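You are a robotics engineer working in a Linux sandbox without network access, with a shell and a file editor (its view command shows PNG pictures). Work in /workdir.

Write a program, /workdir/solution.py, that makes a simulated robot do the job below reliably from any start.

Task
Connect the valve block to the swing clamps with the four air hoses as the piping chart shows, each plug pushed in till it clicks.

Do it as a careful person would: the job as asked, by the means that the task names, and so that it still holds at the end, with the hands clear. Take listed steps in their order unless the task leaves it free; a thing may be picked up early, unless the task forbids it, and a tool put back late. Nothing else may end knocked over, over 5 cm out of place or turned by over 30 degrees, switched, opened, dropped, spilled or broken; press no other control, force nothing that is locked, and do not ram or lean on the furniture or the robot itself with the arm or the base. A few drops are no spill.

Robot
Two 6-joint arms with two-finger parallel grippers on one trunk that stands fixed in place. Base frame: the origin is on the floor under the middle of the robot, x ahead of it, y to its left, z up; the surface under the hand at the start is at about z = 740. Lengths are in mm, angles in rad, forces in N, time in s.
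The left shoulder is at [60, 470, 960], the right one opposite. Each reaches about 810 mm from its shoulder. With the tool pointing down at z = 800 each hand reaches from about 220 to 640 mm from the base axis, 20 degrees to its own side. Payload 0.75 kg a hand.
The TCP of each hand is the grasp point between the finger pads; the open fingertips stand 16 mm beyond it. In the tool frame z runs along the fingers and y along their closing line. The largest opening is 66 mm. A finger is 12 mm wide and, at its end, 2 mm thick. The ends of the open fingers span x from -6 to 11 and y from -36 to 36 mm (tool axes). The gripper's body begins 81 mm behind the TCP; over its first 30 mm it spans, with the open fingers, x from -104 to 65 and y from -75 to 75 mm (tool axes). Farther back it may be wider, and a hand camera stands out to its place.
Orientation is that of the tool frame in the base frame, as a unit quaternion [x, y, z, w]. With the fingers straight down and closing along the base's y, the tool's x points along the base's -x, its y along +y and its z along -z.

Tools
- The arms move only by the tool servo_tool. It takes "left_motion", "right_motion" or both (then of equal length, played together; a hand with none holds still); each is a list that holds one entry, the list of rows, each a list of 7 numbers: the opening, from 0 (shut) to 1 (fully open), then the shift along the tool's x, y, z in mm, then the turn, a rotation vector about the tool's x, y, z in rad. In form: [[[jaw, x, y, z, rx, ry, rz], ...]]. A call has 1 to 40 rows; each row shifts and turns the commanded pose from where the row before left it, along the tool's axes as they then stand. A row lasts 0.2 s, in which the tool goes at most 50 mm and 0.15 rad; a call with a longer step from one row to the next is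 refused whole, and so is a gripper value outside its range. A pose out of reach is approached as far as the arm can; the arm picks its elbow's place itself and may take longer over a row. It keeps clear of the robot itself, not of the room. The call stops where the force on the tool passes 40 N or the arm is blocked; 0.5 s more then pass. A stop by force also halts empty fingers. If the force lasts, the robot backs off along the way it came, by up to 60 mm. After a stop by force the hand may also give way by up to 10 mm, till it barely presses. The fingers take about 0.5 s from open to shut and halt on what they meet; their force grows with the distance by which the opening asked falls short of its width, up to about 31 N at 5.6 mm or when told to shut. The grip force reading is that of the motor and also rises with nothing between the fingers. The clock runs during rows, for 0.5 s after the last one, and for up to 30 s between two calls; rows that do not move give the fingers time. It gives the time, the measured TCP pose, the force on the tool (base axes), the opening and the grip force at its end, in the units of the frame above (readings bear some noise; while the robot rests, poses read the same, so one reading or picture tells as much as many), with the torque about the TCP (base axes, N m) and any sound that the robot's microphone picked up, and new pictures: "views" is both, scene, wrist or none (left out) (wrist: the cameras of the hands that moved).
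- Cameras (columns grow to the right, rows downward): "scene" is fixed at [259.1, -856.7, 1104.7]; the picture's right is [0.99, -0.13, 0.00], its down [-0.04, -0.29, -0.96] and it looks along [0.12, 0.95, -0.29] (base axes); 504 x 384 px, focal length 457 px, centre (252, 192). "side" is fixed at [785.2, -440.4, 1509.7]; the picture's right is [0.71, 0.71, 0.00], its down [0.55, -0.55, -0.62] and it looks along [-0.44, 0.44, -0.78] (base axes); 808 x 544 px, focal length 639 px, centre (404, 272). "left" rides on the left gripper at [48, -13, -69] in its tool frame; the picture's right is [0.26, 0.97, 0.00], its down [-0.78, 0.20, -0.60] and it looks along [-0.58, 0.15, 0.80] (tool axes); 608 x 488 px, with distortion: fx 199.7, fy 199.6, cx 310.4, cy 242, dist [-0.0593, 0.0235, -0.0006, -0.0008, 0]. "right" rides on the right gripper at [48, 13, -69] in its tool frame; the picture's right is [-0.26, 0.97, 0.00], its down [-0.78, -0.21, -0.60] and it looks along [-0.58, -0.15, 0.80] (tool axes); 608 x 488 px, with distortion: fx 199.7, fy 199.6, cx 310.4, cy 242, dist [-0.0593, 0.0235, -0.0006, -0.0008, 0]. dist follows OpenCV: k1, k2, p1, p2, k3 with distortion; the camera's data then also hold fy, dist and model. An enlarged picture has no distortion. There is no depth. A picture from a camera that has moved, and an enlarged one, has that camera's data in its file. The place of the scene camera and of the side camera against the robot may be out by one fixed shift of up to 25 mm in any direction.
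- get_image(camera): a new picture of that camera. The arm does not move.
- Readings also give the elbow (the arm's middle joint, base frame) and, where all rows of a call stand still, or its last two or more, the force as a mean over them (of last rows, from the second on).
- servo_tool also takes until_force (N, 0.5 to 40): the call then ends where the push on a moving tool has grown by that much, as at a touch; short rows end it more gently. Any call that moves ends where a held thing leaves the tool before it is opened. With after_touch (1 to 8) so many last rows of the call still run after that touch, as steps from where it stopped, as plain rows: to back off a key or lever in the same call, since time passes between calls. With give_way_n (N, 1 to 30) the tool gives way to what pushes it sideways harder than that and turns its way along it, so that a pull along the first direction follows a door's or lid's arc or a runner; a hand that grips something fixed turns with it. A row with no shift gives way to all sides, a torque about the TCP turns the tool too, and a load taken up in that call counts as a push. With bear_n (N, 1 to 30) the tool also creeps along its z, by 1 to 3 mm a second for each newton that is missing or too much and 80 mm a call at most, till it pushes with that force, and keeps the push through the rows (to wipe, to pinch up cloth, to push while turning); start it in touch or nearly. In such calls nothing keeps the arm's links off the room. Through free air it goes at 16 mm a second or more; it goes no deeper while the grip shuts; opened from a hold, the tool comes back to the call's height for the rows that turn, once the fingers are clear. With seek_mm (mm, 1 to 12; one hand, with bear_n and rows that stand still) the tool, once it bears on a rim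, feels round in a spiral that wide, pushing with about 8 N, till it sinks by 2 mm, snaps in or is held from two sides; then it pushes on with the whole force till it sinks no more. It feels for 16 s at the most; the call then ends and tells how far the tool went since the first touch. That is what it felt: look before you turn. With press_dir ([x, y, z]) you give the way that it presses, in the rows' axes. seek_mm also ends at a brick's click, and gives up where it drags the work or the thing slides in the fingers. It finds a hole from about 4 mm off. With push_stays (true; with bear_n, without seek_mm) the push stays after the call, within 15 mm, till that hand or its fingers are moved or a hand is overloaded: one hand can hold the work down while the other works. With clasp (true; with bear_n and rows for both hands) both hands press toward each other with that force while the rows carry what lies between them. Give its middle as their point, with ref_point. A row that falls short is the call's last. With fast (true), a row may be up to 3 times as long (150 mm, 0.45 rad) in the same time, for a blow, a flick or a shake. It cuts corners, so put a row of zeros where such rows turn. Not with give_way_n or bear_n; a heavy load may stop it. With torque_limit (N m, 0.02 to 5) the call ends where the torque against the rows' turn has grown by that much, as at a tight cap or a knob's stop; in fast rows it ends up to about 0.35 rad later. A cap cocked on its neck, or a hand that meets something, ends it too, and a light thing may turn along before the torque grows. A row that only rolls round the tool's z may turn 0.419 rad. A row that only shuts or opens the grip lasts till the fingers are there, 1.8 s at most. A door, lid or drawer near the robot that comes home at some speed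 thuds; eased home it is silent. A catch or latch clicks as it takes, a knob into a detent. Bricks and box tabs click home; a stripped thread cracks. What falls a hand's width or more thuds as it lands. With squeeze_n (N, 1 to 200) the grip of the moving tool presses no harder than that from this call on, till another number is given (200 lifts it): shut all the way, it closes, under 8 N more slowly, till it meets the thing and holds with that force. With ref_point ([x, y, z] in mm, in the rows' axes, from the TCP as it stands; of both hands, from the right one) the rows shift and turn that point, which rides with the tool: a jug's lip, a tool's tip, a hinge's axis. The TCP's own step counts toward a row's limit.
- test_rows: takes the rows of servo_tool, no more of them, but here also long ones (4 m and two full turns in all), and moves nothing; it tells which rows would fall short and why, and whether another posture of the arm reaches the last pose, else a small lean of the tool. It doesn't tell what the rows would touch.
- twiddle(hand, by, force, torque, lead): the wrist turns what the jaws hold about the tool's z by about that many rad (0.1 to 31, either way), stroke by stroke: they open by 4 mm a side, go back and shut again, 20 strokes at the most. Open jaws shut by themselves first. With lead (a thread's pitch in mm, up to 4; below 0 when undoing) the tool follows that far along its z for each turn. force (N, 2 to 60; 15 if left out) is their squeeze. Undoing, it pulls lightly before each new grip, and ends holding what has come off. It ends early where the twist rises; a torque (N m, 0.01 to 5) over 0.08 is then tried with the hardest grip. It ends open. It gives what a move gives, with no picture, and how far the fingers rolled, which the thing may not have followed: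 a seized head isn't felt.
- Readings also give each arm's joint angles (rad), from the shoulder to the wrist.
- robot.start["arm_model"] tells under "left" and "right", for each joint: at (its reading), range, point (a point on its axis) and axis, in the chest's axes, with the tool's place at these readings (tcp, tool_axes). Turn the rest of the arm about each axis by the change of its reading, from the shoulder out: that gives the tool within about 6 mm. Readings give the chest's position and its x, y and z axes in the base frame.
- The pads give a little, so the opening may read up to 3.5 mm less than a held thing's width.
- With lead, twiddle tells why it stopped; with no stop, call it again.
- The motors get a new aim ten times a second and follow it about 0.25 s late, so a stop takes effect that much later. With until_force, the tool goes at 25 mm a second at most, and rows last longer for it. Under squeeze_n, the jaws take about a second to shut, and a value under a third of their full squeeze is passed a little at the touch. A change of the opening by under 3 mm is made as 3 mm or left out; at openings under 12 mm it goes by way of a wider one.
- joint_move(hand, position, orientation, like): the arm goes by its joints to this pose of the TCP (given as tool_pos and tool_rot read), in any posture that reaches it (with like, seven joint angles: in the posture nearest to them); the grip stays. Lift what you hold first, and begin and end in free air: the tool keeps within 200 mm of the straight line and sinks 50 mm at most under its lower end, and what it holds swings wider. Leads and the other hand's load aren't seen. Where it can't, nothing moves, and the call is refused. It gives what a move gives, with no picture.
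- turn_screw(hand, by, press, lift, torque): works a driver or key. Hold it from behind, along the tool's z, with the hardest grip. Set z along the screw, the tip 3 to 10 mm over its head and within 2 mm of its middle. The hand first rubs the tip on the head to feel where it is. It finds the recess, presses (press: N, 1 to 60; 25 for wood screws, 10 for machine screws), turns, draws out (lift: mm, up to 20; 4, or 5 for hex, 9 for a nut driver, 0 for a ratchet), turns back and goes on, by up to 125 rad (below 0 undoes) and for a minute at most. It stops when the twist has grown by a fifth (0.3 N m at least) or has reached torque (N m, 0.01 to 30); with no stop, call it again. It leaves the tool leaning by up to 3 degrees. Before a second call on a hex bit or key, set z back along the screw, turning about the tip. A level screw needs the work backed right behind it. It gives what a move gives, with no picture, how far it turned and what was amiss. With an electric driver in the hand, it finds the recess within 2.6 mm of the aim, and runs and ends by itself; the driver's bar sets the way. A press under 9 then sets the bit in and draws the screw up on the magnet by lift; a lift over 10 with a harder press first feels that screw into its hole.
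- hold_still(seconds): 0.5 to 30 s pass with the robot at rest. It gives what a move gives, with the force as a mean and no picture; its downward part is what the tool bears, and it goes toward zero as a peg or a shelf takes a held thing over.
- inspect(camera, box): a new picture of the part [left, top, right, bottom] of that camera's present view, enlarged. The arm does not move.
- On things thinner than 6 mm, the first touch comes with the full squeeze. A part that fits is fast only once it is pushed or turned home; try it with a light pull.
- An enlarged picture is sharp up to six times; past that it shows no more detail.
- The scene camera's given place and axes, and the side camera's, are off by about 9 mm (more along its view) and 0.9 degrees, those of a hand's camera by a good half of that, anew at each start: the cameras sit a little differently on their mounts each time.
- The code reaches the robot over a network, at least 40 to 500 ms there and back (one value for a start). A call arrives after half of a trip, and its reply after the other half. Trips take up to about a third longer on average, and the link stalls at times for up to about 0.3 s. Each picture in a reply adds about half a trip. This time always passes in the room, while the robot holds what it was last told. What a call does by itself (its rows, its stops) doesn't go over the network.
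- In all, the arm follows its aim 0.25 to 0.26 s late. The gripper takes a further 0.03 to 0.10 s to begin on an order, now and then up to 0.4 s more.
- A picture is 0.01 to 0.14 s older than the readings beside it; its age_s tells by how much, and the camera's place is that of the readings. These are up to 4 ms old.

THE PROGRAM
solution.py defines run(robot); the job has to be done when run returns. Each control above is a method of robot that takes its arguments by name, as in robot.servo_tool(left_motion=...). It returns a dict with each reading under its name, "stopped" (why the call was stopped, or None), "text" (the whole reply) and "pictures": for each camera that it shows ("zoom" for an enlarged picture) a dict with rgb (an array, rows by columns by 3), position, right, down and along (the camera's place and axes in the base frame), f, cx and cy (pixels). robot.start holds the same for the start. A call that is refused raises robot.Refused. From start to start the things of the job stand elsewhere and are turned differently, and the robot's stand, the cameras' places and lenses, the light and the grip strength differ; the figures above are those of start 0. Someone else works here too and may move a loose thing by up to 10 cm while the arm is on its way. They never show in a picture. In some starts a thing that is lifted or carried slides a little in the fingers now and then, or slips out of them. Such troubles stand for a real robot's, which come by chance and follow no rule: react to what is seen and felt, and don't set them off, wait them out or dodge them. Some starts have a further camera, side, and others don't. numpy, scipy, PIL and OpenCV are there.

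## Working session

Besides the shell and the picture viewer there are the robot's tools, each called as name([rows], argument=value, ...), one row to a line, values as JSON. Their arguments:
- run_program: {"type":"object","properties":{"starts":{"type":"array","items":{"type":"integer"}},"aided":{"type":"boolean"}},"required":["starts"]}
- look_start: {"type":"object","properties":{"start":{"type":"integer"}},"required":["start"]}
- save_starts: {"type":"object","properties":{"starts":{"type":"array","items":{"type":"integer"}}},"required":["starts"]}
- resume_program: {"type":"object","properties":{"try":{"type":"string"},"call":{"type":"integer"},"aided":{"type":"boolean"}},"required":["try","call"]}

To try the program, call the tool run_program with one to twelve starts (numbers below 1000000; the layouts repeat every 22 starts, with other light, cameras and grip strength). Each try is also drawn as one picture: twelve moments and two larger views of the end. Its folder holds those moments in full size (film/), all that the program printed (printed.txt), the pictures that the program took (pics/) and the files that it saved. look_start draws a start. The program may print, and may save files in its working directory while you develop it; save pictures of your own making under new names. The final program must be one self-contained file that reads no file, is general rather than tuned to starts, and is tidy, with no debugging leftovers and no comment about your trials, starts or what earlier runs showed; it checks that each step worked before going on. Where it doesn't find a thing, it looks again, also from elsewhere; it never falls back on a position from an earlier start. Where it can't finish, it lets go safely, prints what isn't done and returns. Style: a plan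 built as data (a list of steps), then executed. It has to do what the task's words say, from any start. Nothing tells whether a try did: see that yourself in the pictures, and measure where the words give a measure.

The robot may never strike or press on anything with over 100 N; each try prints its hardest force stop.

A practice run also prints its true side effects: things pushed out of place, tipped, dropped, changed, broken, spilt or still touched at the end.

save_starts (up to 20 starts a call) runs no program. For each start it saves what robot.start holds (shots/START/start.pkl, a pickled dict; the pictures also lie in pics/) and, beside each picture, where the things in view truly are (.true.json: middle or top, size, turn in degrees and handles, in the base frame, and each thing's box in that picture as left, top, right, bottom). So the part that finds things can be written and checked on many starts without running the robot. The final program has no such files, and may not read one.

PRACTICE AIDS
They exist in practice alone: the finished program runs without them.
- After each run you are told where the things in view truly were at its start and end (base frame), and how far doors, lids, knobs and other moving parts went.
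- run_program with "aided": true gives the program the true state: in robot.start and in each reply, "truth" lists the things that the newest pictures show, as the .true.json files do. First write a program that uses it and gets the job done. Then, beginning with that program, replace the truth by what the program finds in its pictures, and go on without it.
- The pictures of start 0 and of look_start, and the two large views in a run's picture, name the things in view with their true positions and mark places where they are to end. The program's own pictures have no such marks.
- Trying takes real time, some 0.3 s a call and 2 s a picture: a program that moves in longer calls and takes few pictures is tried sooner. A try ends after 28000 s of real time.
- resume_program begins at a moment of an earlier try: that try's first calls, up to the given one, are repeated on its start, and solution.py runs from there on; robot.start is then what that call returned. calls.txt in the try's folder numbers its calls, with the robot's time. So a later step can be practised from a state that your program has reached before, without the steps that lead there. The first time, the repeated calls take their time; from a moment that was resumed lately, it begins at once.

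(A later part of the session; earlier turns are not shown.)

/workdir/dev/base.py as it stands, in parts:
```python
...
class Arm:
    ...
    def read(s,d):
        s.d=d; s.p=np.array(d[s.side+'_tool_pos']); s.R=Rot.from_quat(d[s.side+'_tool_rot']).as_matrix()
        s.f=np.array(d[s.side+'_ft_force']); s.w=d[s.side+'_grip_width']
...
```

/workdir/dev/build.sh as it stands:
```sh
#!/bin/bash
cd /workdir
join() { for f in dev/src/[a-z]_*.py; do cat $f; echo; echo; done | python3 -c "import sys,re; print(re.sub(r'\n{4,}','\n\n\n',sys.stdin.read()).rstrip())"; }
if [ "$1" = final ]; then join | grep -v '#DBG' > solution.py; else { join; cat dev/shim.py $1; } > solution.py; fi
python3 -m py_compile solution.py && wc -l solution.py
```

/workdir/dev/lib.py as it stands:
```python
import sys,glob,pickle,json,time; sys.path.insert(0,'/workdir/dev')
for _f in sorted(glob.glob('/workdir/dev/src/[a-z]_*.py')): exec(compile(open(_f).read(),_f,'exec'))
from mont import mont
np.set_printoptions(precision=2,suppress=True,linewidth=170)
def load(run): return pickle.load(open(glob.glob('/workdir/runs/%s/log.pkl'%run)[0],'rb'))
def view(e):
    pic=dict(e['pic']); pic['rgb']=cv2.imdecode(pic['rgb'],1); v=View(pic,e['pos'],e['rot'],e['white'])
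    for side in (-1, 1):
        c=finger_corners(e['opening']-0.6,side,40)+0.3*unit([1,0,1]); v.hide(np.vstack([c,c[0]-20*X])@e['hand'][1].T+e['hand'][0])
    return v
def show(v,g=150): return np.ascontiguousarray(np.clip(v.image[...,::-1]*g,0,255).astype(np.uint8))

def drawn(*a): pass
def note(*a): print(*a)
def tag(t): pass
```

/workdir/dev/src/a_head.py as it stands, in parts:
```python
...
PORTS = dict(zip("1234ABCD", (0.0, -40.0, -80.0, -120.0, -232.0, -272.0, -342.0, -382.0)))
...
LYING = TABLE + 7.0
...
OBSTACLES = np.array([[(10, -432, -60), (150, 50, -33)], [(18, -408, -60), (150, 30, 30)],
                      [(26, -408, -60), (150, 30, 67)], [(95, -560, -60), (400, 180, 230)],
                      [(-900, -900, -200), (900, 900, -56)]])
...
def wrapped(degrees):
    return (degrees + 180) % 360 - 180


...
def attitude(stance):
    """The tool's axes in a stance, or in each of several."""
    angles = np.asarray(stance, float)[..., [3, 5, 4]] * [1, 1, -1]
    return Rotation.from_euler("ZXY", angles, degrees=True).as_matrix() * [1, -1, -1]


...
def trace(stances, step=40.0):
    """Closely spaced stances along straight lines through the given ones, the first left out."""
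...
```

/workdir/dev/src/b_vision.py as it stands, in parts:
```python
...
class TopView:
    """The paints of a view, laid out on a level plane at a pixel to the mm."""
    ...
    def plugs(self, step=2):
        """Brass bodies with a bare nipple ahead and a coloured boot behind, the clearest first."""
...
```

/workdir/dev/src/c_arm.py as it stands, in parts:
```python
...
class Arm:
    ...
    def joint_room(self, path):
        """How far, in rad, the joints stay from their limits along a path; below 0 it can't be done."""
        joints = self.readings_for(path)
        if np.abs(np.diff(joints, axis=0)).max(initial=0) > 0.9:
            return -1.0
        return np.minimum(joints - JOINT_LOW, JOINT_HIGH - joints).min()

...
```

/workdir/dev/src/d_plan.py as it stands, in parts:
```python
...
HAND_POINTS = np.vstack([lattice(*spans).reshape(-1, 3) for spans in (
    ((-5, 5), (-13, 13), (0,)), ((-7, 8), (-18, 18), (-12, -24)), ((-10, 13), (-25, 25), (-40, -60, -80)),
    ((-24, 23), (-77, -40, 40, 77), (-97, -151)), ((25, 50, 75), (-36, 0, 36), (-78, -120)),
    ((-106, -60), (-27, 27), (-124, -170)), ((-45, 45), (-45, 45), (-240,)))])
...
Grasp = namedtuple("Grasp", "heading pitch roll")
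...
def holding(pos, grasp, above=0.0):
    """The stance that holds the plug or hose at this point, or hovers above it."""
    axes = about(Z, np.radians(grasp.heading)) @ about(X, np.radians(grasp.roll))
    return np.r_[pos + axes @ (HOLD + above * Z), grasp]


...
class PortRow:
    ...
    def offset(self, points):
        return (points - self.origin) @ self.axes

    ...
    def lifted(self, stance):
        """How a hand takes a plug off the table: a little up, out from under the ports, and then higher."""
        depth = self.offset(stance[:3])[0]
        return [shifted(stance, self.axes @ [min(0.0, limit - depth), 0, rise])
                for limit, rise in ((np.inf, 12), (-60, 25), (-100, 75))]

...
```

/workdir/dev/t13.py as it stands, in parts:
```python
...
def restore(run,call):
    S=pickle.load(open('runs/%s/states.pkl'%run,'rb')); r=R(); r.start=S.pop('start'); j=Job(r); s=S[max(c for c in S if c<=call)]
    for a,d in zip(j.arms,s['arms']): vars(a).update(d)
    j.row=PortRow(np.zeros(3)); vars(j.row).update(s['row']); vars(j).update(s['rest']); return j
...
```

```bash
cd /workdir && cat > dev/t14.py <<'E'
__name__='x'; exec(open('/workdir/dev/t13.py').read())
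for run,pic,port in (('025_start1',73,'C'),('025_start5',87,'D')):
    e=load(run)[pic]; j=restore(run,e['call']); v=view(e); row=j.row
    top=TopView(v,np.array([j.row.origin[0]-110,e['hand'][0][1],LYING]),(190,230)); c=j.colours[port]
    plug=[p for p in top.plugs() if p.colour==c][0]; print(row.offset(plug.pos),plug.heading,row.plugged)
    arm=j.arms[1]
    for flip,pitch,roll in itertools.product((0,180),(0,20,40,55),(0,14,-14,28,-28)):
        g=Grasp(wrapped(plug.heading+flip+130)-130,pitch,roll); st=holding(plug.pos,g)
        path=trace([holding(plug.pos,g,70),st,*row.lifted(st)],25)
        def parts(path):
            points = row.offset(path[:, None, :3] + np.einsum("nij,kj->nki", attitude(path), HAND_POINTS))
            sleeves = [[(-40 * (name in row.plugged), y - 9, -9), (22, y + 9, 9)] for name, y in PORTS.items()]
            boxes = np.vstack([OBSTACLES, sleeves])[:, :, None, None]
            d=np.maximum(boxes[:, 0] - points, points - boxes[:, 1]).max(-1); i=np.unravel_index(d.argmin(),d.shape); return round(d.min(),1),int(i[0]),int(i[1]),HAND_POINTS[i[2]]
        print(g,'room %.2f'%arm.joint_room(path),parts(path))
E
python3 dev/t14.py; cat shots/0/pics/000_side.true.json | head -c 2500
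```

```text
[  -1.02 -403.69  -37.22] -92 {'4', 'A', '3', '1', 'B'}
Grasp(heading=np.int64(-92), pitch=0, roll=0) room 0.42 (np.float64(-11.7), 2, 2, array([-24, -77, -97]))
Grasp(heading=np.int64(-92), pitch=0, roll=14) room 0.27 (np.float64(-2.9), 0, 2, array([ -5, -13,   0]))
Grasp(heading=np.int64(-92), pitch=0, roll=-14) room 0.44 (np.float64(-28.1), 2, 2, array([-24, -77, -97]))
Grasp(heading=np.int64(-92), pitch=0, roll=28) room 0.13 (np.float64(-2.1), 0, 2, array([ -5, -13,   0]))
Grasp(heading=np.int64(-92), pitch=0, roll=-28) room 0.28 (np.float64(-63.4), 3, 0, array([ -24,  -77, -151]))
Grasp(heading=np.int64(-92), pitch=20, roll=0) room 0.43 (np.float64(-25.8), 2, 2, array([-24, -77, -97]))
Grasp(heading=np.int64(-92), pitch=20, roll=14) room 0.48 (np.float64(-9.5), 2, 2, array([-24, -77, -97]))
Grasp(heading=np.int64(-92), pitch=20, roll=-14) room 0.32 (np.float64(-46.7), 2, 2, array([-24, -77, -97]))
Grasp(heading=np.int64(-92), pitch=20, roll=28) room 0.37 (np.float64(-4.9), 12, 2, array([-10, -25, -40]))
Grasp(heading=np.int64(-92), pitch=20, roll=-28) room 0.16 (np.float64(-65.6), 3, 0, array([ -45,  -45, -240]))
Grasp(heading=np.int64(-92), pitch=40, roll=0) room 0.23 (np.float64(-49.8), 2, 2, array([-24, -77, -97]))
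Grasp(heading=np.int64(-92), pitch=40, roll=14) room 0.30 (np.float64(-32.8), 2, 2, array([-24, -77, -97]))
Grasp(heading=np.int64(-92), pitch=40, roll=-14) room 0.13 (np.float64(-58.1), 2, 3, array([-24, -77, -97]))
Grasp(heading=np.int64(-92), pitch=40, roll=28) room 0.32 (np.float64(-18.1), 2, 2, array([-24, -77, -97]))
Grasp(heading=np.int64(-92), pitch=40, roll=-28) room -0.03 (np.float64(-63.2), 3, 0, array([  45,  -45, -240]))
Grasp(heading=np.int64(-92), pitch=55, roll=0) room 0.05 (np.float64(-53.1), 2, 2, array([-24, -77, -97]))
Grasp(heading=np.int64(-92), pitch=55, roll=14) room 0.10 (np.float64(-43.2), 2, 2, array([-24, -77, -97]))
Grasp(heading=np.int64(-92), pitch=55, roll=-14) room -0.04 (np.float64(-57.3), 2, 1, array([-24, -77, -97]))
Grasp(heading=np.int64(-92), pitch=55, roll=28) room 0.13 (np.float64(-29.3), 2, 2, array([-24, -77, -97]))
Grasp(heading=np.int64(-92), pitch=55, roll=-28) room -0.24 (np.float64(-57.0), 2, 4, array([ 23, -77, -97]))
Grasp(heading=np.int64(-272), pitch=0, roll=0) room 0.40 (np.float64(-11.7), 2, 2, array([ 23,  40, -97]))
Grasp(heading=np.int64(-272), pitch=0, roll=14) room 0.45 (np.float64(-28.0), 2, 2, array([ 75,  36, -78]))
Grasp(heading=np.int64(-272), pitch=0, roll=-14) room 0.24 (np.float64(-2.7), 0, 2, array([ 5, 13,  0]))
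Grasp(heading=np.int64(-272), pitch=0, roll=28) room 0.29 (np.float64(-63.2), 3, 0, array([  23,   77, -151]))
Grasp(heading=np.int64(-272), pitch=0, roll=-28) room -0.20 (np.float64(-2.1), 0, 2, array([-5, 13,  0]))
Grasp(heading=np.int64(-272), pitch=20, roll=0) room 0.24 (np.float64(-9.8), 2, 2, array([ 75,  36, -78]))
Grasp(heading=np.int64(-272), pitch=20, roll=14) room 0.41 (np.float64(-24.0), 3, 0, array([  23,   77, -151]))
Grasp(heading=np.int64(-272), pitch=20, roll=-14) room 0.05 (np.float64(-2.8), 0, 2, array([-5, 13,  0]))
Grasp(heading=np.int64(-272), pitch=20, roll=28) room 0.35 (np.float64(-60.9), 3, 0, array([  23,   77, -151]))
Grasp(heading=np.int64(-272), pitch=20, roll=-28) room -0.12 (np.float64(-3.1), 0, 2, array([-5, 13,  0]))
Grasp(heading=np.int64(-272), pitch=40, roll=0) room 0.14 (np.float64(-4.0), 0, 2, array([ -7,  18, -12]))
Grasp(heading=np.int64(-272), pitch=40, roll=14) room 0.28 (np.float64(-17.7), 3, 0, array([  23,   77, -151]))
Grasp(heading=np.int64(-272), pitch=40, roll=-14) room -0.00 (np.float64(-3.2), 0, 2, array([-5, 13,  0]))
Grasp(heading=np.int64(-272), pitch=40, roll=28) room 0.35 (np.float64(-50.3), 3, 0, array([  23,   77, -151]))
Grasp(heading=np.int64(-272), pitch=40, roll=-28) room -0.13 (np.float64(-3.9), 0, 2, array([-5, 13,  0]))
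Grasp(heading=np.int64(-272), pitch=55, roll=0) room 0.11 (np.float64(-6.4), 0, 2, array([ -7,  18, -12]))
Grasp(heading=np.int64(-272), pitch=55, roll=14) room 0.23 (np.float64(-10.7), 3, 0, array([  23,   77, -151]))
Grasp(heading=np.int64(-272), pitch=55, roll=-14) room 0.01 (np.float64(-7.4), 4, 2, array([-106,  -27, -124]))
Grasp(heading=np.int64(-272), pitch=55, roll=28) room 0.29 (np.float64(-37.5), 3, 0, array([  23,   77, -151]))
Grasp(heading=np.int64(-272), pitch=55, roll=-28) room -0.08 (np.float64(-11.7), 4, 2, array([-106,  -27, -124]))
[  -9.3  -347.01  -38.17] -20 {'4', 'A', '3', '2', '1', 'B', 'C'}
Grasp(heading=np.int64(-20), pitch=0, roll=0) room 0.35 (np.float64(-31.7), 2, 2, array([ 75, -36, -78]))
Grasp(heading=np.int64(-20), pitch=0, roll=14) room 0.31 (np.float64(-25.1), 2, 2, array([ 75, -36, -78]))
Grasp(heading=np.int64(-20), pitch=0, roll=-14) room 0.22 (np.float64(-42.6), 2, 2, array([ 75, -36, -78]))
Grasp(heading=np.int64(-20), pitch=0, roll=28) room -1.00 (np.float64(-23.4), 2, 2, array([ 75, -36, -78]))
Grasp(heading=np.int64(-20), pitch=0, roll=-28) room -0.28 (np.float64(-54.5), 2, 2, array([ 75, -36, -78]))
Grasp(heading=np.int64(-20), pitch=20, roll=0) room 0.44 (np.float64(-10.7), 2, 2, array([ 75, -36, -78]))
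Grasp(heading=np.int64(-20), pitch=20, roll=14) room 0.11 (np.float64(-5.2), 11, 1, array([  8, -18, -12]))
Grasp(heading=np.int64(-20), pitch=20, roll=-14) room 0.35 (np.float64(-22.2), 2, 2, array([ 75, -36, -78]))
Grasp(heading=np.int64(-20), pitch=20, roll=28) room -1.00 (np.float64(-7.0), 11, 3, array([  8, -18, -24]))
Grasp(heading=np.int64(-20), pitch=20, roll=-28) room 0.20 (np.float64(-28.3), 2, 2, array([ 75, -36, -78]))
Grasp(heading=np.int64(-20), pitch=40, roll=0) room 0.42 (np.float64(-1.8), 11, 0, array([  5, -13,   0]))
Grasp(heading=np.int64(-20), pitch=40, roll=14) room 0.23 (np.float64(-6.2), 11, 0, array([ -5, -13,   0]))
Grasp(heading=np.int64(-20), pitch=40, roll=-14) room 0.37 (np.float64(-3.2), 11, 0, array([-5, 13,  0]))
Grasp(heading=np.int64(-20), pitch=40, roll=28) room 0.17 (np.float64(-5.8), 11, 1, array([  8, -18, -12]))
Grasp(heading=np.int64(-20), pitch=40, roll=-28) room 0.26 (np.float64(-6.7), 11, 1, array([ -7,  18, -24]))
Grasp(heading=np.int64(-20), pitch=55, roll=0) room 0.37 (np.float64(-2.4), 4, 2, array([-106,  -27, -124]))
Grasp(heading=np.int64(-20), pitch=55, roll=14) room 0.27 (np.float64(-8.3), 4, 2, array([-106,   27, -124]))
Grasp(heading=np.int64(-20), pitch=55, roll=-14) room 0.32 (np.float64(-8.3), 4, 2, array([-106,  -27, -124]))
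Grasp(heading=np.int64(-20), pitch=55, roll=28) room 0.18 (np.float64(-12.7), 4, 2, array([-106,   27, -124]))
Grasp(heading=np.int64(-20), pitch=55, roll=-28) room 0.25 (np.float64(-12.7), 4, 2, array([-106,  -27, -124]))
Grasp(heading=np.int64(-200), pitch=0, roll=0) room 0.33 (np.float64(-12.7), 2, 2, array([-24,  77, -97]))
Grasp(heading=np.int64(-200), pitch=0, roll=14) room 0.19 (np.float64(-24.1), 3, 0, array([-106,   27, -170]))
Grasp(heading=np.int64(-200), pitch=0, roll=-14) room 0.41 (np.float64(-5.3), 11, 3, array([ -7,  18, -24]))
Grasp(heading=np.int64(-200), pitch=0, roll=28) room -0.46 (np.float64(-39.3), 3, 0, array([-106,   27, -170]))
Grasp(heading=np.int64(-200), pitch=0, roll=-28) room 0.38 (np.float64(-7.1), 11, 3, array([ -7,  18, -24]))
Grasp(heading=np.int64(-200), pitch=20, roll=0) room 0.08 (np.float64(-56.4), 3, 0, array([-106,   27, -170]))
Grasp(heading=np.int64(-200), pitch=20, roll=14) room -0.46 (np.float64(-69.3), 3, 0, array([-106,   27, -170]))
Grasp(heading=np.int64(-200), pitch=20, roll=-14) room 0.20 (np.float64(-46.6), 3, 2, array([-106,   27, -170]))
Grasp(heading=np.int64(-200), pitch=20, roll=28) room -0.46 (np.float64(-80.9), 3, 0, array([-106,   27, -170]))
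Grasp(heading=np.int64(-200), pitch=20, roll=-28) room 0.24 (np.float64(-36.9), 3, 2, array([-106,   27, -170]))
Grasp(heading=np.int64(-200), pitch=40, roll=0) room -0.46 (np.float64(-91.6), 3, 1, array([ -45,   45, -240]))
Grasp(heading=np.int64(-200), pitch=40, roll=14) room -0.46 (np.float64(-105.0), 3, 1, array([ -45,   45, -240]))
Grasp(heading=np.int64(-200), pitch=40, roll=-14) room -0.46 (np.float64(-82.4), 3, 2, array([-106,   27, -170]))
Grasp(heading=np.int64(-200), pitch=40, roll=28) room -0.46 (np.float64(-116.7), 3, 1, array([ -45,   45, -240]))
Grasp(heading=np.int64(-200), pitch=40, roll=-28) room -0.12 (np.float64(-77.3), 3, 2, array([-106,   27, -170]))
Grasp(heading=np.int64(-200), pitch=55, roll=0) room -0.46 (np.float64(-123.4), 3, 0, array([ -45,   45, -240]))
Grasp(heading=np.int64(-200), pitch=55, roll=14) room -0.46 (np.float64(-134.3), 3, 0, array([ -45,   45, -240]))
Grasp(heading=np.int64(-200), pitch=55, roll=-14) room -0.46 (np.float64(-115.2), 3, 2, array([ -45,   45, -240]))
Grasp(heading=np.int64(-200), pitch=55, roll=28) room -0.46 (np.float64(-126.9), 3, 0, array([ -45,   45, -240]))
Grasp(heading=np.int64(-200), pitch=55, roll=-28) room -0.46 (np.float64(-106.7), 3, 2, array([ -45,   45, -240]))
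{"time_s": 0.0, "things": [{"name": "red air hose", "centre": [419.0, -2.0, 743.0], "corners": [[455.0, 217.0, 747.0], [384.0, -221.0, 747.0], [384.0, -221.0, 747.0], [455.0, 217.0, 747.0]], "top_z": 747.0, "box": [313, 230, 549, 374]}, {"name": "red hose plug", "centre": [458.0, 240.0, 747.0], "size": [14.0, 16.0, 47.0], "yaw": 63.0, "tilt": 90, "foot_top_z": [740.0, 754.0], "box": [547, 217, 570, 234]}, {"name": "red hose plug", "centre": [381.0, -244.0, 747.0], "size": [14.0, 16.0, 47.0], "yaw": 33.0, "tilt": 90, "foot_top_z": [740.0, 754.0], "box": [282, 370, 315, 393]}, {"name": "blue air hose", "centre": [336.0, -2.0, 745.0], "corners": [[369.0, 216.0, 747.0], [287.0, -219.0, 747.0], [287.0, -219.0, 747.0], [369.0, 216.0, 747.0]], "top_z": 748.0, "box": [270, 204, 508, 331]}, {"name": "blue hose plug", "centre": [371.0, 239.0, 747.0], "size": [14.0, 16.0, 47.0], "yaw": 44.0, "tilt": 90, "foot_top_z": [740.0, 754.0], "box": [505, 191, 527, 207]}, {"name": "blue hose plug", "centre": [281.0, -242.0, 747.0], "size": [14.0, 16.0, 47.0], "yaw": -95.0, "tilt": 90, "foot_top_z": [740.0, 754.0], "box": [239, 327, 272, 346]}, {"name": "yellow air hose", "centre": [452.0, -127.0, 744.0], "corners": [[418.0, 92.0, 748.0], [418.0, 92.0, 748.0], [473.0, -348.0, 747.0], [473.0, -348.0, 747.0]], "top_z": 748.0, "box": [280, 260, 482, 483]}, {"name": "yellow hose plug", "centre": [410.0, 114.0, 747.0], "size": [14.0, 16.0, 47.0], "yaw": -71.0, "tilt": 88, "foot_top_z": [739.0, 755.0], "box": [478, 240, 494, 262]}, {"name": "yellow hose plug", "centre": [475.0, -371.0, 747.0], "size": [14.0, 16.0, 47.0], "yaw": 70.0, "tilt": 90, "foot_top_z": [740.0, 754.0], "box": [250, 480, 283, 513]}, {"name": "green air hose", "centre": [310.0, -125.0, 743.0], "corners": [[304.0, 95.0, 747.0],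 [304.0, 95.0, 747.0], [318.0, -344.0, 747.0], [318.0, -344.0, 747.0]], "top_z": 747.0, "box": [210, 221, 430, 400]}, {"name": "green hose plug", "centre": [306.0, 118.0, 747.0], "size": [14.0, 16.0, 47.0], "yaw": -174.0, "tilt": 90, "foot_top_z": [740.0, 754.0], "box": [428, 207, 451, 225]}, {"name": "green hose plug", "centre": [317.0, -368.0, 747.0], "size": [14.0, 16.0, 47.0], "yaw": 158.0, "tilt": 90, "foot_top_z": [740.0, 754.0], "box": [179, 397, 212, 424]}]}
```

```bash
cd /workdir && cat dev/layouts.py; python3 dev/layouts.py | head -60
```

```text
# true layouts: port 1 and plugs (pos, heading, colour)
def things(st):
    out={}
    for f in sorted(glob.glob('/workdir/shots/%d/**/*.true.json'%st,recursive=True)):
        for t in json.load(open(f))['things']: out[(t['name'],tuple(t['centre']))]=t
    return list(out.values())
def layout(st):
    T=things(st); plugs=[]
    for t in T:
        if t['name'].endswith('plug'):
            c=t['name'].split()[0]; h=[x for x in T if x['name']==c+' air hose'][0]; p=np.array(t['centre'])
            e=min(np.array(h['corners']),key=lambda q:norm(q-p)); plugs.append(Plug(p,heading_of(p-e),c,1))
    return T,plugs
```

```bash
cd /workdir && dev/build.sh
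```

```text
1265 solution.py
```

run_program(starts=[1,2,3,4,5,6])

```text
start 1: the program ran to its end; ended at 660 s after 497 calls; force stops 0; side effects: none; picture: runs/026_start1/film.png
truly, at the start (base frame, mm): red air hose middle [330.0, -16.0, 744.0]; red hose plug middle [331.0, 229.0, 747.0], turned 1.0 degrees; red hose plug middle [332.0, -261.0, 747.0], turned -89.0 degrees; blue air hose middle [346.0, -188.0, 744.0]; blue hose plug middle [405.0, 49.0, 747.0], turned -103.0 degrees; blue hose plug middle [289.0, -427.0, 747.0], turned -4.0 degrees; yellow air hose middle [357.0, -91.0, 746.0]; yellow hose plug middle [363.0, 148.0, 747.0], turned -105.0 degrees; yellow hose plug middle [400.0, -329.0, 747.0], turned 74.0 degrees; green air hose middle [403.0, 2.0, 743.0]; green hose plug middle [392.0, 248.0, 747.0], turned 131.0 degrees; green hose plug middle [434.0, -241.0, 747.0], turned 146.0 degrees; piping chart middle [710.0, 53.0, 873.0], turned -102.0 degrees
truly, at the end (base frame, mm): red air hose middle [326.0, -14.0, 762.0]; red hose plug middle [435.0, 135.0, 785.0], turned -91.0 degrees; red hose plug middle [435.0, -140.0, 785.0], turned 89.0 degrees; blue air hose middle [331.0, -38.0, 762.0]; blue hose plug middle [435.0, 95.0, 785.0], turned 89.0 degrees; blue hose plug middle [435.0, -100.0, 785.0], turned 84.0 degrees; yellow air hose middle [333.0, -92.0, 764.0]; yellow hose plug middle [435.0, 55.0, 785.0], turned -91.0 degrees; yellow hose plug middle [435.0, -250.0, 785.0], turned 82.0 degrees; green air hose middle [325.0, -78.0, 761.0]; green hose plug middle [435.0, 15.0, 785.0], turned -85.0 degrees; green hose plug middle [435.0, -210.0, 785.0], turned -93.0 degrees; ramp shoe middle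 [380.0, -660.0, 759.0], turned 90.0 degrees; flat shoe middle [480.0, -660.0, 759.0], turned -86.0 degrees; flat shoe middle [380.0, -750.0, 759.0], turned -96.0 degrees; ramp shoe middle [480.0, -750.0, 759.0], turned -80.0 degrees
connect a valve port: the plug does not click home in port 3
connect a valve port: the fingers did not close on the plug alone
All four hoses are connected.

start 2: the program ran to its end; ended at 712 s after 491 calls; force stops 0; side effects: none; picture: runs/026_start2/film.png
truly, at the start (base frame, mm): red air hose middle [387.0, -65.0, 744.0]; red hose plug middle [402.0, 180.0, 747.0], turned 78.0 degrees; red hose plug middle [367.0, -310.0, 747.0], turned -95.0 degrees; blue air hose middle [307.0, -239.0, 743.0]; blue hose plug middle [266.0, 2.0, 747.0], turned 34.0 degrees; blue hose plug middle [351.0, -481.0, 747.0], turned 59.0 degrees; yellow air hose middle [470.0, -25.0, 743.0]; yellow hose plug middle [468.0, 221.0, 747.0], turned 49.0 degrees; yellow hose plug middle [476.0, -270.0, 747.0], turned 135.0 degrees; green air hose middle [374.0, -224.0, 743.0]; green hose plug middle [314.0, 13.0, 747.0], turned -165.0 degrees; green hose plug middle [436.0, -460.0, 747.0], turned -152.0 degrees; piping chart middle [740.0, -178.0, 873.0], turned -85.0 degrees
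truly, at the end (base frame, mm): red air hose middle [380.0, -119.0, 761.0]; red hose plug middle [485.0, 35.0, 785.0], turned -80.0 degrees; red hose plug middle [485.0, -240.0, 785.0], turned 88.0 degrees; blue air hose middle [362.0, -107.0, 764.0]; blue hose plug middle [485.0, -5.0, 785.0], turned 88.0 degrees; blue hose plug middle [484.0, -200.0, 785.0], turned 58.0 degrees; yellow air hose middle [383.0, -188.0, 762.0]; yellow hose plug middle [485.0, -45.0, 785.0], turned -88.0 degrees; yellow hose plug middle [485.0, -350.0, 785.0], turned -94.0 degrees; green air hose middle [379.0, -166.0, 769.0]; green hose plug middle [485.0, -85.0, 785.0], turned -91.0 degrees; green hose plug middle [485.0, -310.0, 785.0], turned -89.0 degrees
connect a valve port: the plug does not click home in port 4
connect a valve port: the left arm was stopped on its way
connect a valve port: the fingers did not close on the plug alone
All four hoses are connected.

start 3: the program ran to its end; ended at 821 s after 579 calls; force stops 1, the hardest at 40 N; side effects: none; picture: runs/026_start3/film.png
truly, at the start (base frame, mm): red air hose middle [314.0, -65.0, 743.0]; red hose plug middle [326.0, 179.0, 747.0], turned 11.0 degrees; red hose plug middle [302.0, -310.0, 747.0], turned 14.0 degrees; blue air hose middle [345.0, -177.0, 744.0]; blue hose plug middle [286.0, 58.0, 747.0], turned -66.0 degrees; blue hose plug middle [365.0, -422.0, 747.0], turned 24.0 degrees; yellow air hose middle [429.0, -176.0, 745.0]; yellow hose plug middle [392.0, 65.0, 747.0], turned 39.0 degrees; yellow hose plug middle [491.0, -413.0, 747.0], turned -74.0 degrees; green air hose middle [480.0, -205.0, 743.0]; green hose plug middle [473.0, 36.0, 747.0], turned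 -169.0 degrees; green hose plug middle [436.0, -445.0, 747.0], turned 152.0 degrees
truly, at the end (base frame, mm): red air hose middle [374.0, -108.0, 770.0]; red hose plug middle [485.0, 35.0, 785.0], turned 89.0 degrees; red hose plug middle [485.0, -240.0, 785.0], turned 85.0 degrees; blue air hose middle [368.0, -127.0, 765.0]; blue hose plug middle [485.0, -5.0, 785.0], turned -88.0 degrees; blue hose plug middle [485.0, -200.0, 785.0], turned 57.0 degrees; yellow air hose middle [400.0, -195.0, 766.0]; yellow hose plug middle [485.0, -45.0, 785.0], turned -86.0 degrees; yellow hose plug middle [485.0, -350.0, 785.0], turned -92.0 degrees; green air hose middle [373.0, -170.0, 766.0]; green hose plug middle [485.0, -85.0, 785.0], turned -91.0 degrees; green hose plug middle [485.0, -310.0, 785.0], turned -86.0 degrees; ramp shoe middle [430.0, -760.0, 759.0], turned 90.0 degrees
connect a valve port: the plug does not click home in port 4
connect a clamp port: the plug does not click home in port C
All four hoses are connected.

start 4: the program ran to its end; ended at 650 s after 573 calls; force stops 0; side effects: none; picture: runs/026_start4/film.png
truly, at the start (base frame, mm): red air hose middle [337.0, -1.0, 743.0]; red hose plug middle [324.0, 244.0, 747.0], turned 72.0 degrees; red hose plug middle [361.0, -243.0, 747.0], turned -80.0 degrees; blue air hose middle [281.0, -59.0, 743.0]; blue hose plug middle [275.0, 186.0, 747.0], turned 26.0 degrees; blue hose plug middle [291.0, -305.0, 747.0], turned 50.0 degrees; yellow air hose middle [472.0, 1.0, 743.0]; yellow hose plug middle [500.0, 245.0, 747.0], turned 42.0 degrees; yellow hose plug middle [449.0, -243.0, 747.0], turned 128.0 degrees; green air hose middle [358.0, -212.0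, 743.0]; green hose plug middle [309.0, 21.0, 747.0], turned 91.0 degrees; green hose plug middle [431.0, -442.0, 747.0], turned 176.0 degrees; piping chart middle [722.0, -172.0, 873.0], turned -101.0 degrees
truly, at the end (base frame, mm): red air hose middle [333.0, -39.0, 751.0]; red hose plug middle [485.0, 85.0, 785.0], turned 100.0 degrees; red hose plug middle [363.0, -227.0, 747.0], turned 51.0 degrees; blue air hose middle [326.0, -50.0, 756.0]; blue hose plug middle [485.0, 45.0, 785.0], turned -3.0 degrees; blue hose plug middle [393.0, -200.0, 748.0], turned -25.0 degrees; yellow air hose middle [382.0, -145.0, 763.0]; yellow hose plug middle [485.0, 5.0, 785.0], turned 90.0 degrees; yellow hose plug middle [485.0, -300.0, 785.0], turned 83.0 degrees; green air hose middle [368.0, -145.0, 764.0]; green hose plug middle [485.0, -35.0, 785.0], turned 88.0 degrees; green hose plug middle [485.0, -260.0, 785.0], turned 84.0 degrees; ramp shoe middle [430.0, -710.0, 759.0], turned 90.0 degrees; flat shoe middle [530.0, -710.0, 759.0], turned -86.0 degrees
connect a clamp port: the plug does not click home in port D
connect a clamp port: the plug does not click home in port A
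connect a clamp port: the plug does not click home in port A
connect a clamp port: the plug does not click home in port A
connect a clamp port: the red hose is no longer where it was
connect a clamp port: the red hose can't be reached
connect a clamp port: the red hose can't be reached
Not connected: port A, B

start 5: the program ran to its end; ended at 592 s after 392 calls; force stops 0; side effects: none; picture: runs/026_start5/film.png
truly, at the start (base frame, mm): red air hose middle [418.0, 6.0, 745.0]; red hose plug middle [354.0, 236.0, 747.0], turned -61.0 degrees; red hose plug middle [441.0, -236.0, 747.0], turned 41.0 degrees; blue air hose middle [321.0, -63.0, 743.0]; blue hose plug middle [327.0, 182.0, 747.0], turned 23.0 degrees; blue hose plug middle [320.0, -309.0, 747.0], turned 48.0 degrees; yellow air hose middle [538.0, 12.0, 743.0]; yellow hose plug middle [576.0, 255.0, 747.0], turned 65.0 degrees; yellow hose plug middle [511.0, -232.0, 747.0], turned 96.0 degrees; green air hose middle [388.0, -6.0, 743.0]; green hose plug middle [412.0, 237.0, 747.0], turned 147.0 degrees; green hose plug middle [375.0, -251.0, 747.0], turned 169.0 degrees
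truly, at the end (base frame, mm): red air hose middle [425.0, -62.0, 766.0]; red hose plug middle [535.0, 85.0, 785.0], turned -115.0 degrees; red hose plug middle [535.0, -190.0, 785.0], turned -155.0 degrees; blue air hose middle [417.0, -73.0, 766.0]; blue hose plug middle [535.0, 45.0, 785.0], turned -91.0 degrees; blue hose plug middle [535.0, -150.0, 785.0], turned -85.0 degrees; yellow air hose middle [474.0, -139.0, 774.0]; yellow hose plug middle [535.0, 5.0, 785.0], turned 86.0 degrees; yellow hose plug middle [535.0, -300.0, 785.0], turned 80.0 degrees; green air hose middle [419.0, -126.0, 766.0]; green hose plug middle [535.0, -35.0, 785.0], turned -91.0 degrees; green hose plug middle [535.0, -260.0, 785.0], turned -90.0 degrees; ramp shoe middle [480.0, -710.0, 759.0], turned 90.0 degrees
All four hoses are connected.

start 6: the program ran to its end; ended at 621 s after 503 calls; force stops 0; side effects: none; picture: runs/026_start6/film.png
truly, at the start (base frame, mm): red air hose middle [494.0, -205.0, 743.0]; red hose plug middle [472.0, 39.0, 747.0], turned 59.0 degrees; red hose plug middle [516.0, -450.0, 747.0], turned 39.0 degrees; blue air hose middle [286.0, -87.0, 743.0]; blue hose plug middle [296.0, 157.0, 747.0], turned 22.0 degrees; blue hose plug middle [280.0, -333.0, 747.0], turned 47.0 degrees; yellow air hose middle [413.0, 28.0, 743.0]; yellow hose plug middle [432.0, 273.0, 747.0], turned 44.0 degrees; yellow hose plug middle [399.0, -217.0, 747.0], turned 130.0 degrees; green air hose middle [347.0, -151.0, 743.0]; green hose plug middle [347.0, 94.0, 747.0], turned 152.0 degrees; green hose plug middle [349.0, -397.0, 747.0], turned 154.0 degrees
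truly, at the end (base frame, mm): red air hose middle [377.0, -61.0, 760.0]; red hose plug middle [485.0, 85.0, 785.0], turned -116.0 degrees; red hose plug middle [485.0, -190.0, 784.0], turned 93.0 degrees; blue air hose middle [320.0, -30.0, 755.0]; blue hose plug middle [485.0, 45.0, 785.0], turned -84.0 degrees; blue hose plug middle [386.0, -168.0, 748.0], turned -22.0 degrees; yellow air hose middle [381.0, -144.0, 763.0]; yellow hose plug middle [485.0, 5.0, 785.0], turned 80.0 degrees; yellow hose plug middle [485.0, -300.0, 785.0], turned 86.0 degrees; green air hose middle [367.0, -139.0, 765.0]; green hose plug middle [485.0, -35.0, 785.0], turned -90.0 degrees; green hose plug middle [485.0, -260.0, 785.0], turned -89.0 degrees; ramp shoe middle [430.0, -710.0, 759.0], turned 90.0 degrees; flat shoe middle [530.0, -710.0, 759.0], turned -86.0 degrees
connect a clamp port: the plug does not click home in port A
connect a clamp port: the plug does not click home in port A
connect a clamp port: the plug does not click home in port A
Not connected: port A
```

```bash
cd /workdir; python3 dev/sum.py 026; tail -qn1 runs/026*/dbg.txt
```

```text
## 026_start1
   2 blue c63 p16 l 6.4 h76 p20 r-10 w12.6 [ 0.8 -1.1  1.3 -0.4 -0.   0.1] in[5.,,0.7,-0.7] F22,0,-1 ok
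   4 green c103 p26 l 1.5 h92 p25 r0 w14.4 [ 1.7 -0.5  0.8 -0.1  0.1 -0.2] in[5.2,0.9,0.8] F22,0,-1 ok
   3 yellow c143 p36 l 0.0 h76 p30 r0 w14.4 [ 0.8 -1.4  0.9 -0.3 -0.1 -0.3] in[4.9,0.5,0.7] F27,0,0 -> c180 p45 port the plug does not click home in port 3
   3 yellow c188 p46 l 0.0 h24 p30 r0 w0.0 [ 1.9 -9.3 36.9 -0.3 -0.5 -2.9] -> c205 p50 port the fingers did not close on the plug alone
   3 yellow c211 p51 *l 4.4 h18 p0 r0 w3.0 [ 0.  -1.9  0.8 -0.2  0.1 -0.1] l 0.7 h56 p25 r0 w14.4 [ 1.1 -0.1  1.3 -0.1  0.4 -0.3] in[5.2,0.3,0.2] F22,0,-1 ok
   1 red c288 p66 l 0.0 h88 p30 r0 w14.4 [ 1.6 -0.7  1.  -0.7  0.3 -0.4] in[5.7,0.,0.1] F22,0,-1 ok
   C green c329 p76 r 4.0 h-44 p30 r10 w12.6 [-2.   2.2  0.8 -0.2 -0.1  0. ] in[4.7,0.1,-0.3] F22,0,-1 ok
   A blue c369 p86 r 0.0 h-80 p30 r0 w14.4 [-0.9  1.1  1.1 -0.3 -0.2 -0.1] in[5.4,-0.3,0.9] F25,0,-3 ok
   B red c417 p98 r 0.0 h-88 p30 r0 w12.4 [-0.6 -0.7  0.8 -0.3  0.3 -0.1] in[7.6,-0.1,0.8] F25,0,-3 ok
   D yellow c459 p108 r 0.2 h-56 p30 r0 w14.4 [-0.7 -1.   0.9  0.2  0.4 -0.1] in[5.2,0.3,0.2] F22,0,-1 ok
## 026_start2
   3 yellow c60 p15 l 3.9 h96 p25 r0 w14.3 [ 1.  -0.2  0.2 -0.2  0.  -0.3] in[5.5,0.7,0.3] F22,0,-1 ok
   4 green c100 p25 *l 12.0 h104 p0 r0 w14.3 [ 1.5 -0.5 -1.3 -0.1 -0.4  0. ] l 7.6 h104 p35 r0 w14.3 [ 1.6  0.3  2.1  0.4  0.1 -0.3] in[7.8,1.4,0.6] F27,0,0 -> c160 p40 port the plug does not click home in port 4
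   4 green c168 p41 -> c170 p41 port the left arm was stopped on its way
   4 green c175 p42 r 0.0 h-12 p30 r0 w13.7 [ 0.  -1.5  0.1 -0.1  0.3 -0.2] in[5.4,0.6,-0.1] F25,0,-3 ok
   2 blue c220 p52 l 8.5 h88 p20 r-10 !stopped in row 3 (left hand): the held thing left the too w0.0 [-0.5  1.   9.   0.6  0.8  0. ] -> c237 p56 port the fingers did not close on the plug alone
   2 blue c243 p57 l 8.1 h80 p20 r-10 w13.7 [-2.5 -1.4  1.7 -0.4  0.1  0.1] in[7.9,0.8,0.4] F22,0,-1 ok
   1 red c283 p67 l 0.3 h84 p30 r0 w14.3 [ 0.9 -0.5  1.4 -0.   0.  -0.3] in[5.2,0.5,0.4] F25,0,-3 ok
   A blue c327 p77 r 0.0 h-88 p30 r0 w14.3 [-0.6  0.2  1.4 -0.5  0.1  0. ] in[5.3,-0.4,0.9] F25,0,-3 ok
   B red c369 p87 r 0.2 h-96 p30 r0 w14.3 [-1.9  1.3  0.5  0.7  0.4 -0.1] in[5.3,0.,0.5] F27,0,0 ok
   D yellow c412 p97 r 4.8 h-32 p35 r0 w14.3 [ 0.1 -2.   2.3 -0.8  0.5 -0.2] in[6.,0.9,0.3] F23,0,3 ok
   C green c453 p107 r 0.2 h-64 p30 r0 w14.3 [-1.5 -1.   1.7  0.1  0.6 -0.1] in[5.2,0.3,0.3] F22,0,-1 ok
## 026_start3
   4 green c66 p17 *l 15.0 h292 p40 r0 w14.3 [4.  0.8 2.9 0.5 0.4 0.4] l 5.9 h88 p30 r0 w14.3 [ 1.4 -0.1  1.4 -0.1  0.  -0.2] in[7.2,0.1,0.4] !stopped in row 3 (left hand): the force on the tool passe F23,0,3 -> c127 p32 port the plug does not click home in port 4
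   4 green c135 p33 r 0.0 h-8 p30 r0 w14.3 [-0.4 -2.4 -3.3  0.1 -0.2 -0.4] in[7.2,0.1,0.8] F27,0,0 ok
   3 yellow c181 p43 *l 3.7 h272 p20 r0 w14.3 [ 1.6  0.2  0.1 -0.   0.1  0.4] l 3.5 h60 p30 r0 w14.3 [-1.8  0.4  1.9  0.1  0.2  0.1] in[-0.2,-2.,-1.] in[0.2,-3.3,0.4] in[0.4,-2.2,2.] in[8.,0.6,1.3] F23,0,3 ok
   2 blue c267 p62 l 4.7 h112 p20 r0 w14.3 [ 1.5  0.4  0.2  0.1 -0.1 -0.2] in[5.1,0.6,1.1] F22,0,-1 ok
   1 red c307 p72 l 0.4 h92 p30 r0 w14.3 [-0.4  0.1  1.8  0.1  0.3 -0.1] in[5.3,-0.6,0.4] F22,0,-1 ok
   A blue c358 p85 r 0.0 h-84 p30 r0 w14.3 [ 0.4 -1.4  0.7 -0.3  0.2  0. ] in[8.5,-0.5,1.2] F22,0,-1 ok
   D yellow c398 p95 r 4.1 h-28 p35 r0 w14.3 [ 0.2 -1.9  1.6 -0.2  0.2 -0.3] in[6.9,1.,1.] F22,0,-1 ok
   B red c447 p108 r 0.2 h-80 p30 r0 w14.3 [-0.3 -0.4  0.7  0.   0.2 -0. ] in[5.6,-0.1,0.6] F22,0,-1 ok
   C green c496 p121 r 0.3 h-52 p30 r0 w14.3 [-1.  -0.8  1.8 -0.3  0.3 -0. ] in[5.5,0.1,0.5] F27,0,0 -> c533 p130 port the plug does not click home in port C
   C green c541 p131 r 0.3 h-36 p30 r0 w14.3 [-1.1 -2.1  0.5 -0.6  0.2 -0.2] in[7.9,0.,0.3] F22,0,-1 ok
## 026_start4
   3 yellow c60 p15 l 3.1 h84 p30 r-10 w14.0 [-0.  -0.3  5.8 -0.8  0.2  0.8] in[5.,,0.5,-0.5] F22,0,-1 ok
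   4 green c102 p25 l 8.7 h84 p20 r-10 w13.7 [-0.6  0.   1.8 -0.1  0.1 -0.3] in[7.4,0.9,1.3] F22,0,-1 ok
   2 blue c142 p35 l 0.2 h92 p30 r0 w14.4 [-1.   0.7  1.1  0.3  0.2 -0.1] in[5.3,0.3,1.1] F22,0,-1 ok
   1 red c182 p45 l 0.0 h96 p30 r0 w14.4 [-1.8  0.4  1.1  0.2  0.3  0. ] in[7.7,0.3,0.1] F22,0,-1 ok
   D yellow c223 p55 r 3.8 h-44 p30 r10 w12.9 [ 0.7 -0.5  3.1 -0.   0.5  0.2] in[9.1,1.2,4.] F27,0,0 -> c260 p64 port the plug does not click home in port D
   A blue c277 p68 r 0.0 h-76 p30 r0 w14.4 [-1.3  0.7  1.2  0.3  0.4  0.2] in[4.8,-0.,-0.2] F27,0,0 -> c314 p77 port the plug does not click home in port A
   A blue c331 p81 r 0.0 h-20 p30 r0 w14.4 [-1.6  2.6 -0.3  0.4 -0.   0.3] in[5.1,0.3,1.] F27,0,0 -> c368 p90 port the plug does not click home in port A
   A blue c385 p94 r 0.0 h-20 p30 r0 w14.4 [ 0.2  1.8 -0.3  0.1  0.   0.4] in[4.8,0.3,1.] F27,0,0 -> c422 p103 port the plug does not click home in port A
   D yellow c439 p107 r 0.2 h-36 p30 r0 w14.4 [ 2.2 -0.2  1.8 -0.2  0.3  0.4] in[7.7,0.2,1.3] F22,0,-1 ok
   C green c485 p119 r 0.2 h-68 p30 r0 w14.4 [1.3 1.5 1.2 0.5 0.1 0.2] in[7.7,0.4,0.9] F22,0,-1 ok
   B red c534 p132 *r 10.1 h-150 p0 r0 -> c540 p133 port the red hose is no longer where it was
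   B red c555 p137 -> c555 p137 port the red hose can't be reached
   B red c569 p141 -> c569 p141 port the red hose can't be reached
## 026_start5
   3 yellow c63 p16 l 4.8 h76 p25 r-10 w14.1 [ 0.1  1.   2.3 -0.3  0.7  0.1] in[7.2,1.,0.7] F22,0,-1 ok
   4 green c103 p26 l 5.3 h84 p30 r0 w14.4 [-0.7 -0.2  0.9  0.   0.1  0. ] in[7.9,0.7,1.1] F22,0,-1 ok
   2 blue c143 p36 l 0.3 h88 p30 r0 w14.4 [-0.3 -1.9  0.6  0.1 -0.2 -0. ] in[7.9,0.7,0.8] F22,0,-1 ok
   1 red c183 p46 l 0.0 h96 p30 r0 w14.4 [-0.8 -1.2  1.2  0.1 -0.  -0.1] in[5.4,0.1,0.2] F23,0,3 ok
   A blue c225 p56 r 0.0 h-84 p30 r0 w14.2 [ 2.1  1.   1.  -0.4  0.3  0.3] in[7.8,0.3,0.8] F22,0,-1 ok
   D yellow c265 p66 r 0.2 h-4 p30 r0 w14.4 [-0.9  1.2  1.6 -0.1  0.2  0.3] in[7.4,0.3,0.7] F22,0,-1 ok
   B red c314 p79 r 0.0 h-48 p30 r0 w14.4 [ 0.8 -0.3  2.1 -0.6  0.3  0.2] in[5.8,0.4,0.2] F22,0,-1 ok
   C green c354 p89 r 0.2 h-68 p30 r0 w14.4 [2.2 0.5 1.6 0.3 0.2 0.1] in[5.5,0.2,1.2] F22,0,-1 ok
## 026_start6
   4 green c60 p15 l 3.4 h88 p25 r0 w14.4 [-1.5  0.6  0.5  0.1  0.3  0.1] in[7.4,1.2,0.6] F22,0,-1 ok
   1 red c100 p25 *l 11.0 h96 p0 r-14 w12.6 [ 0.6 -0.9  1.  -0.2  0.1 -0.1] l 0.0 h76 p30 r0 w14.4 [-0.4  0.9  0.9  0.1  0.2  0.2] in[5.,0.3,0.6] F22,0,-1 ok
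   3 yellow c163 p41 l 1.0 h84 p30 r0 w14.4 [-2.4  0.5  0.8 -0.   0.5  0.3] in[5.4,0.6,-0.3] F22,0,-1 ok
   2 blue c203 p51 l 0.1 h84 p30 r0 w14.4 [-2.3 -0.7  1.1  0.2  0.   0.1] in[8.3,0.6,0.5] F22,0,-1 ok
   B red c244 p61 r 3.8 h-64 p35 r10 w14.0 [0.3 0.  3.2 0.2 0.6 0. ] in[7.8,0.2,0.6] F22,0,-1 ok
   A blue c284 p71 r 0.0 h-88 p30 r0 w14.4 [ 0.3  0.6  0.7  0.2 -0.1  0.3] in[4.9,0.3,0.3] F27,0,0 -> c321 p80 port the plug does not click home in port A
   A blue c329 p81 r 0.0 h-12 p30 r0 w14.4 [ 0.1 -0.   0.6  0.2  0.1 -0.1] in[4.6,0.8,-0.] F27,0,0 -> c366 p90 port the plug does not click home in port A
   A blue c374 p91 r 0.0 h-12 p30 r0 w14.4 [ 0.9 -0.8  0.4  0.1  0.3 -0.1] in[4.6,0.4,0.1] F27,0,0 -> c411 p100 port the plug does not click home in port A
   D yellow c419 p101 r 0.2 h-32 p30 r0 w14.2 [-0.2 -1.7  0.9 -0.1  0.5 -0.1] in[5.8,0.6,0.] F22,0,-1 ok
   C green c465 p113 r 0.3 h-68 p30 r0 w14.2 [-1.   0.   1.   0.2  0.2 -0. ] in[8.3,1.,1.3] F22,0,-1 ok
[659 c497 p117] cpu 15.179700895 wall 1228.4430093765259
[711 c491 p116] cpu 14.472389077 wall 1169.2351968288422
[820 c579 p140] cpu 18.864005256 wall 1476.9797039031982
[649 c573 p141] cpu 17.042255274 wall 1227.3575484752655
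[591 c392 p98] cpu 11.660798842 wall 1037.464593887329
[620 c503 p122] cpu 14.700963152 wall 1144.380892753601
```

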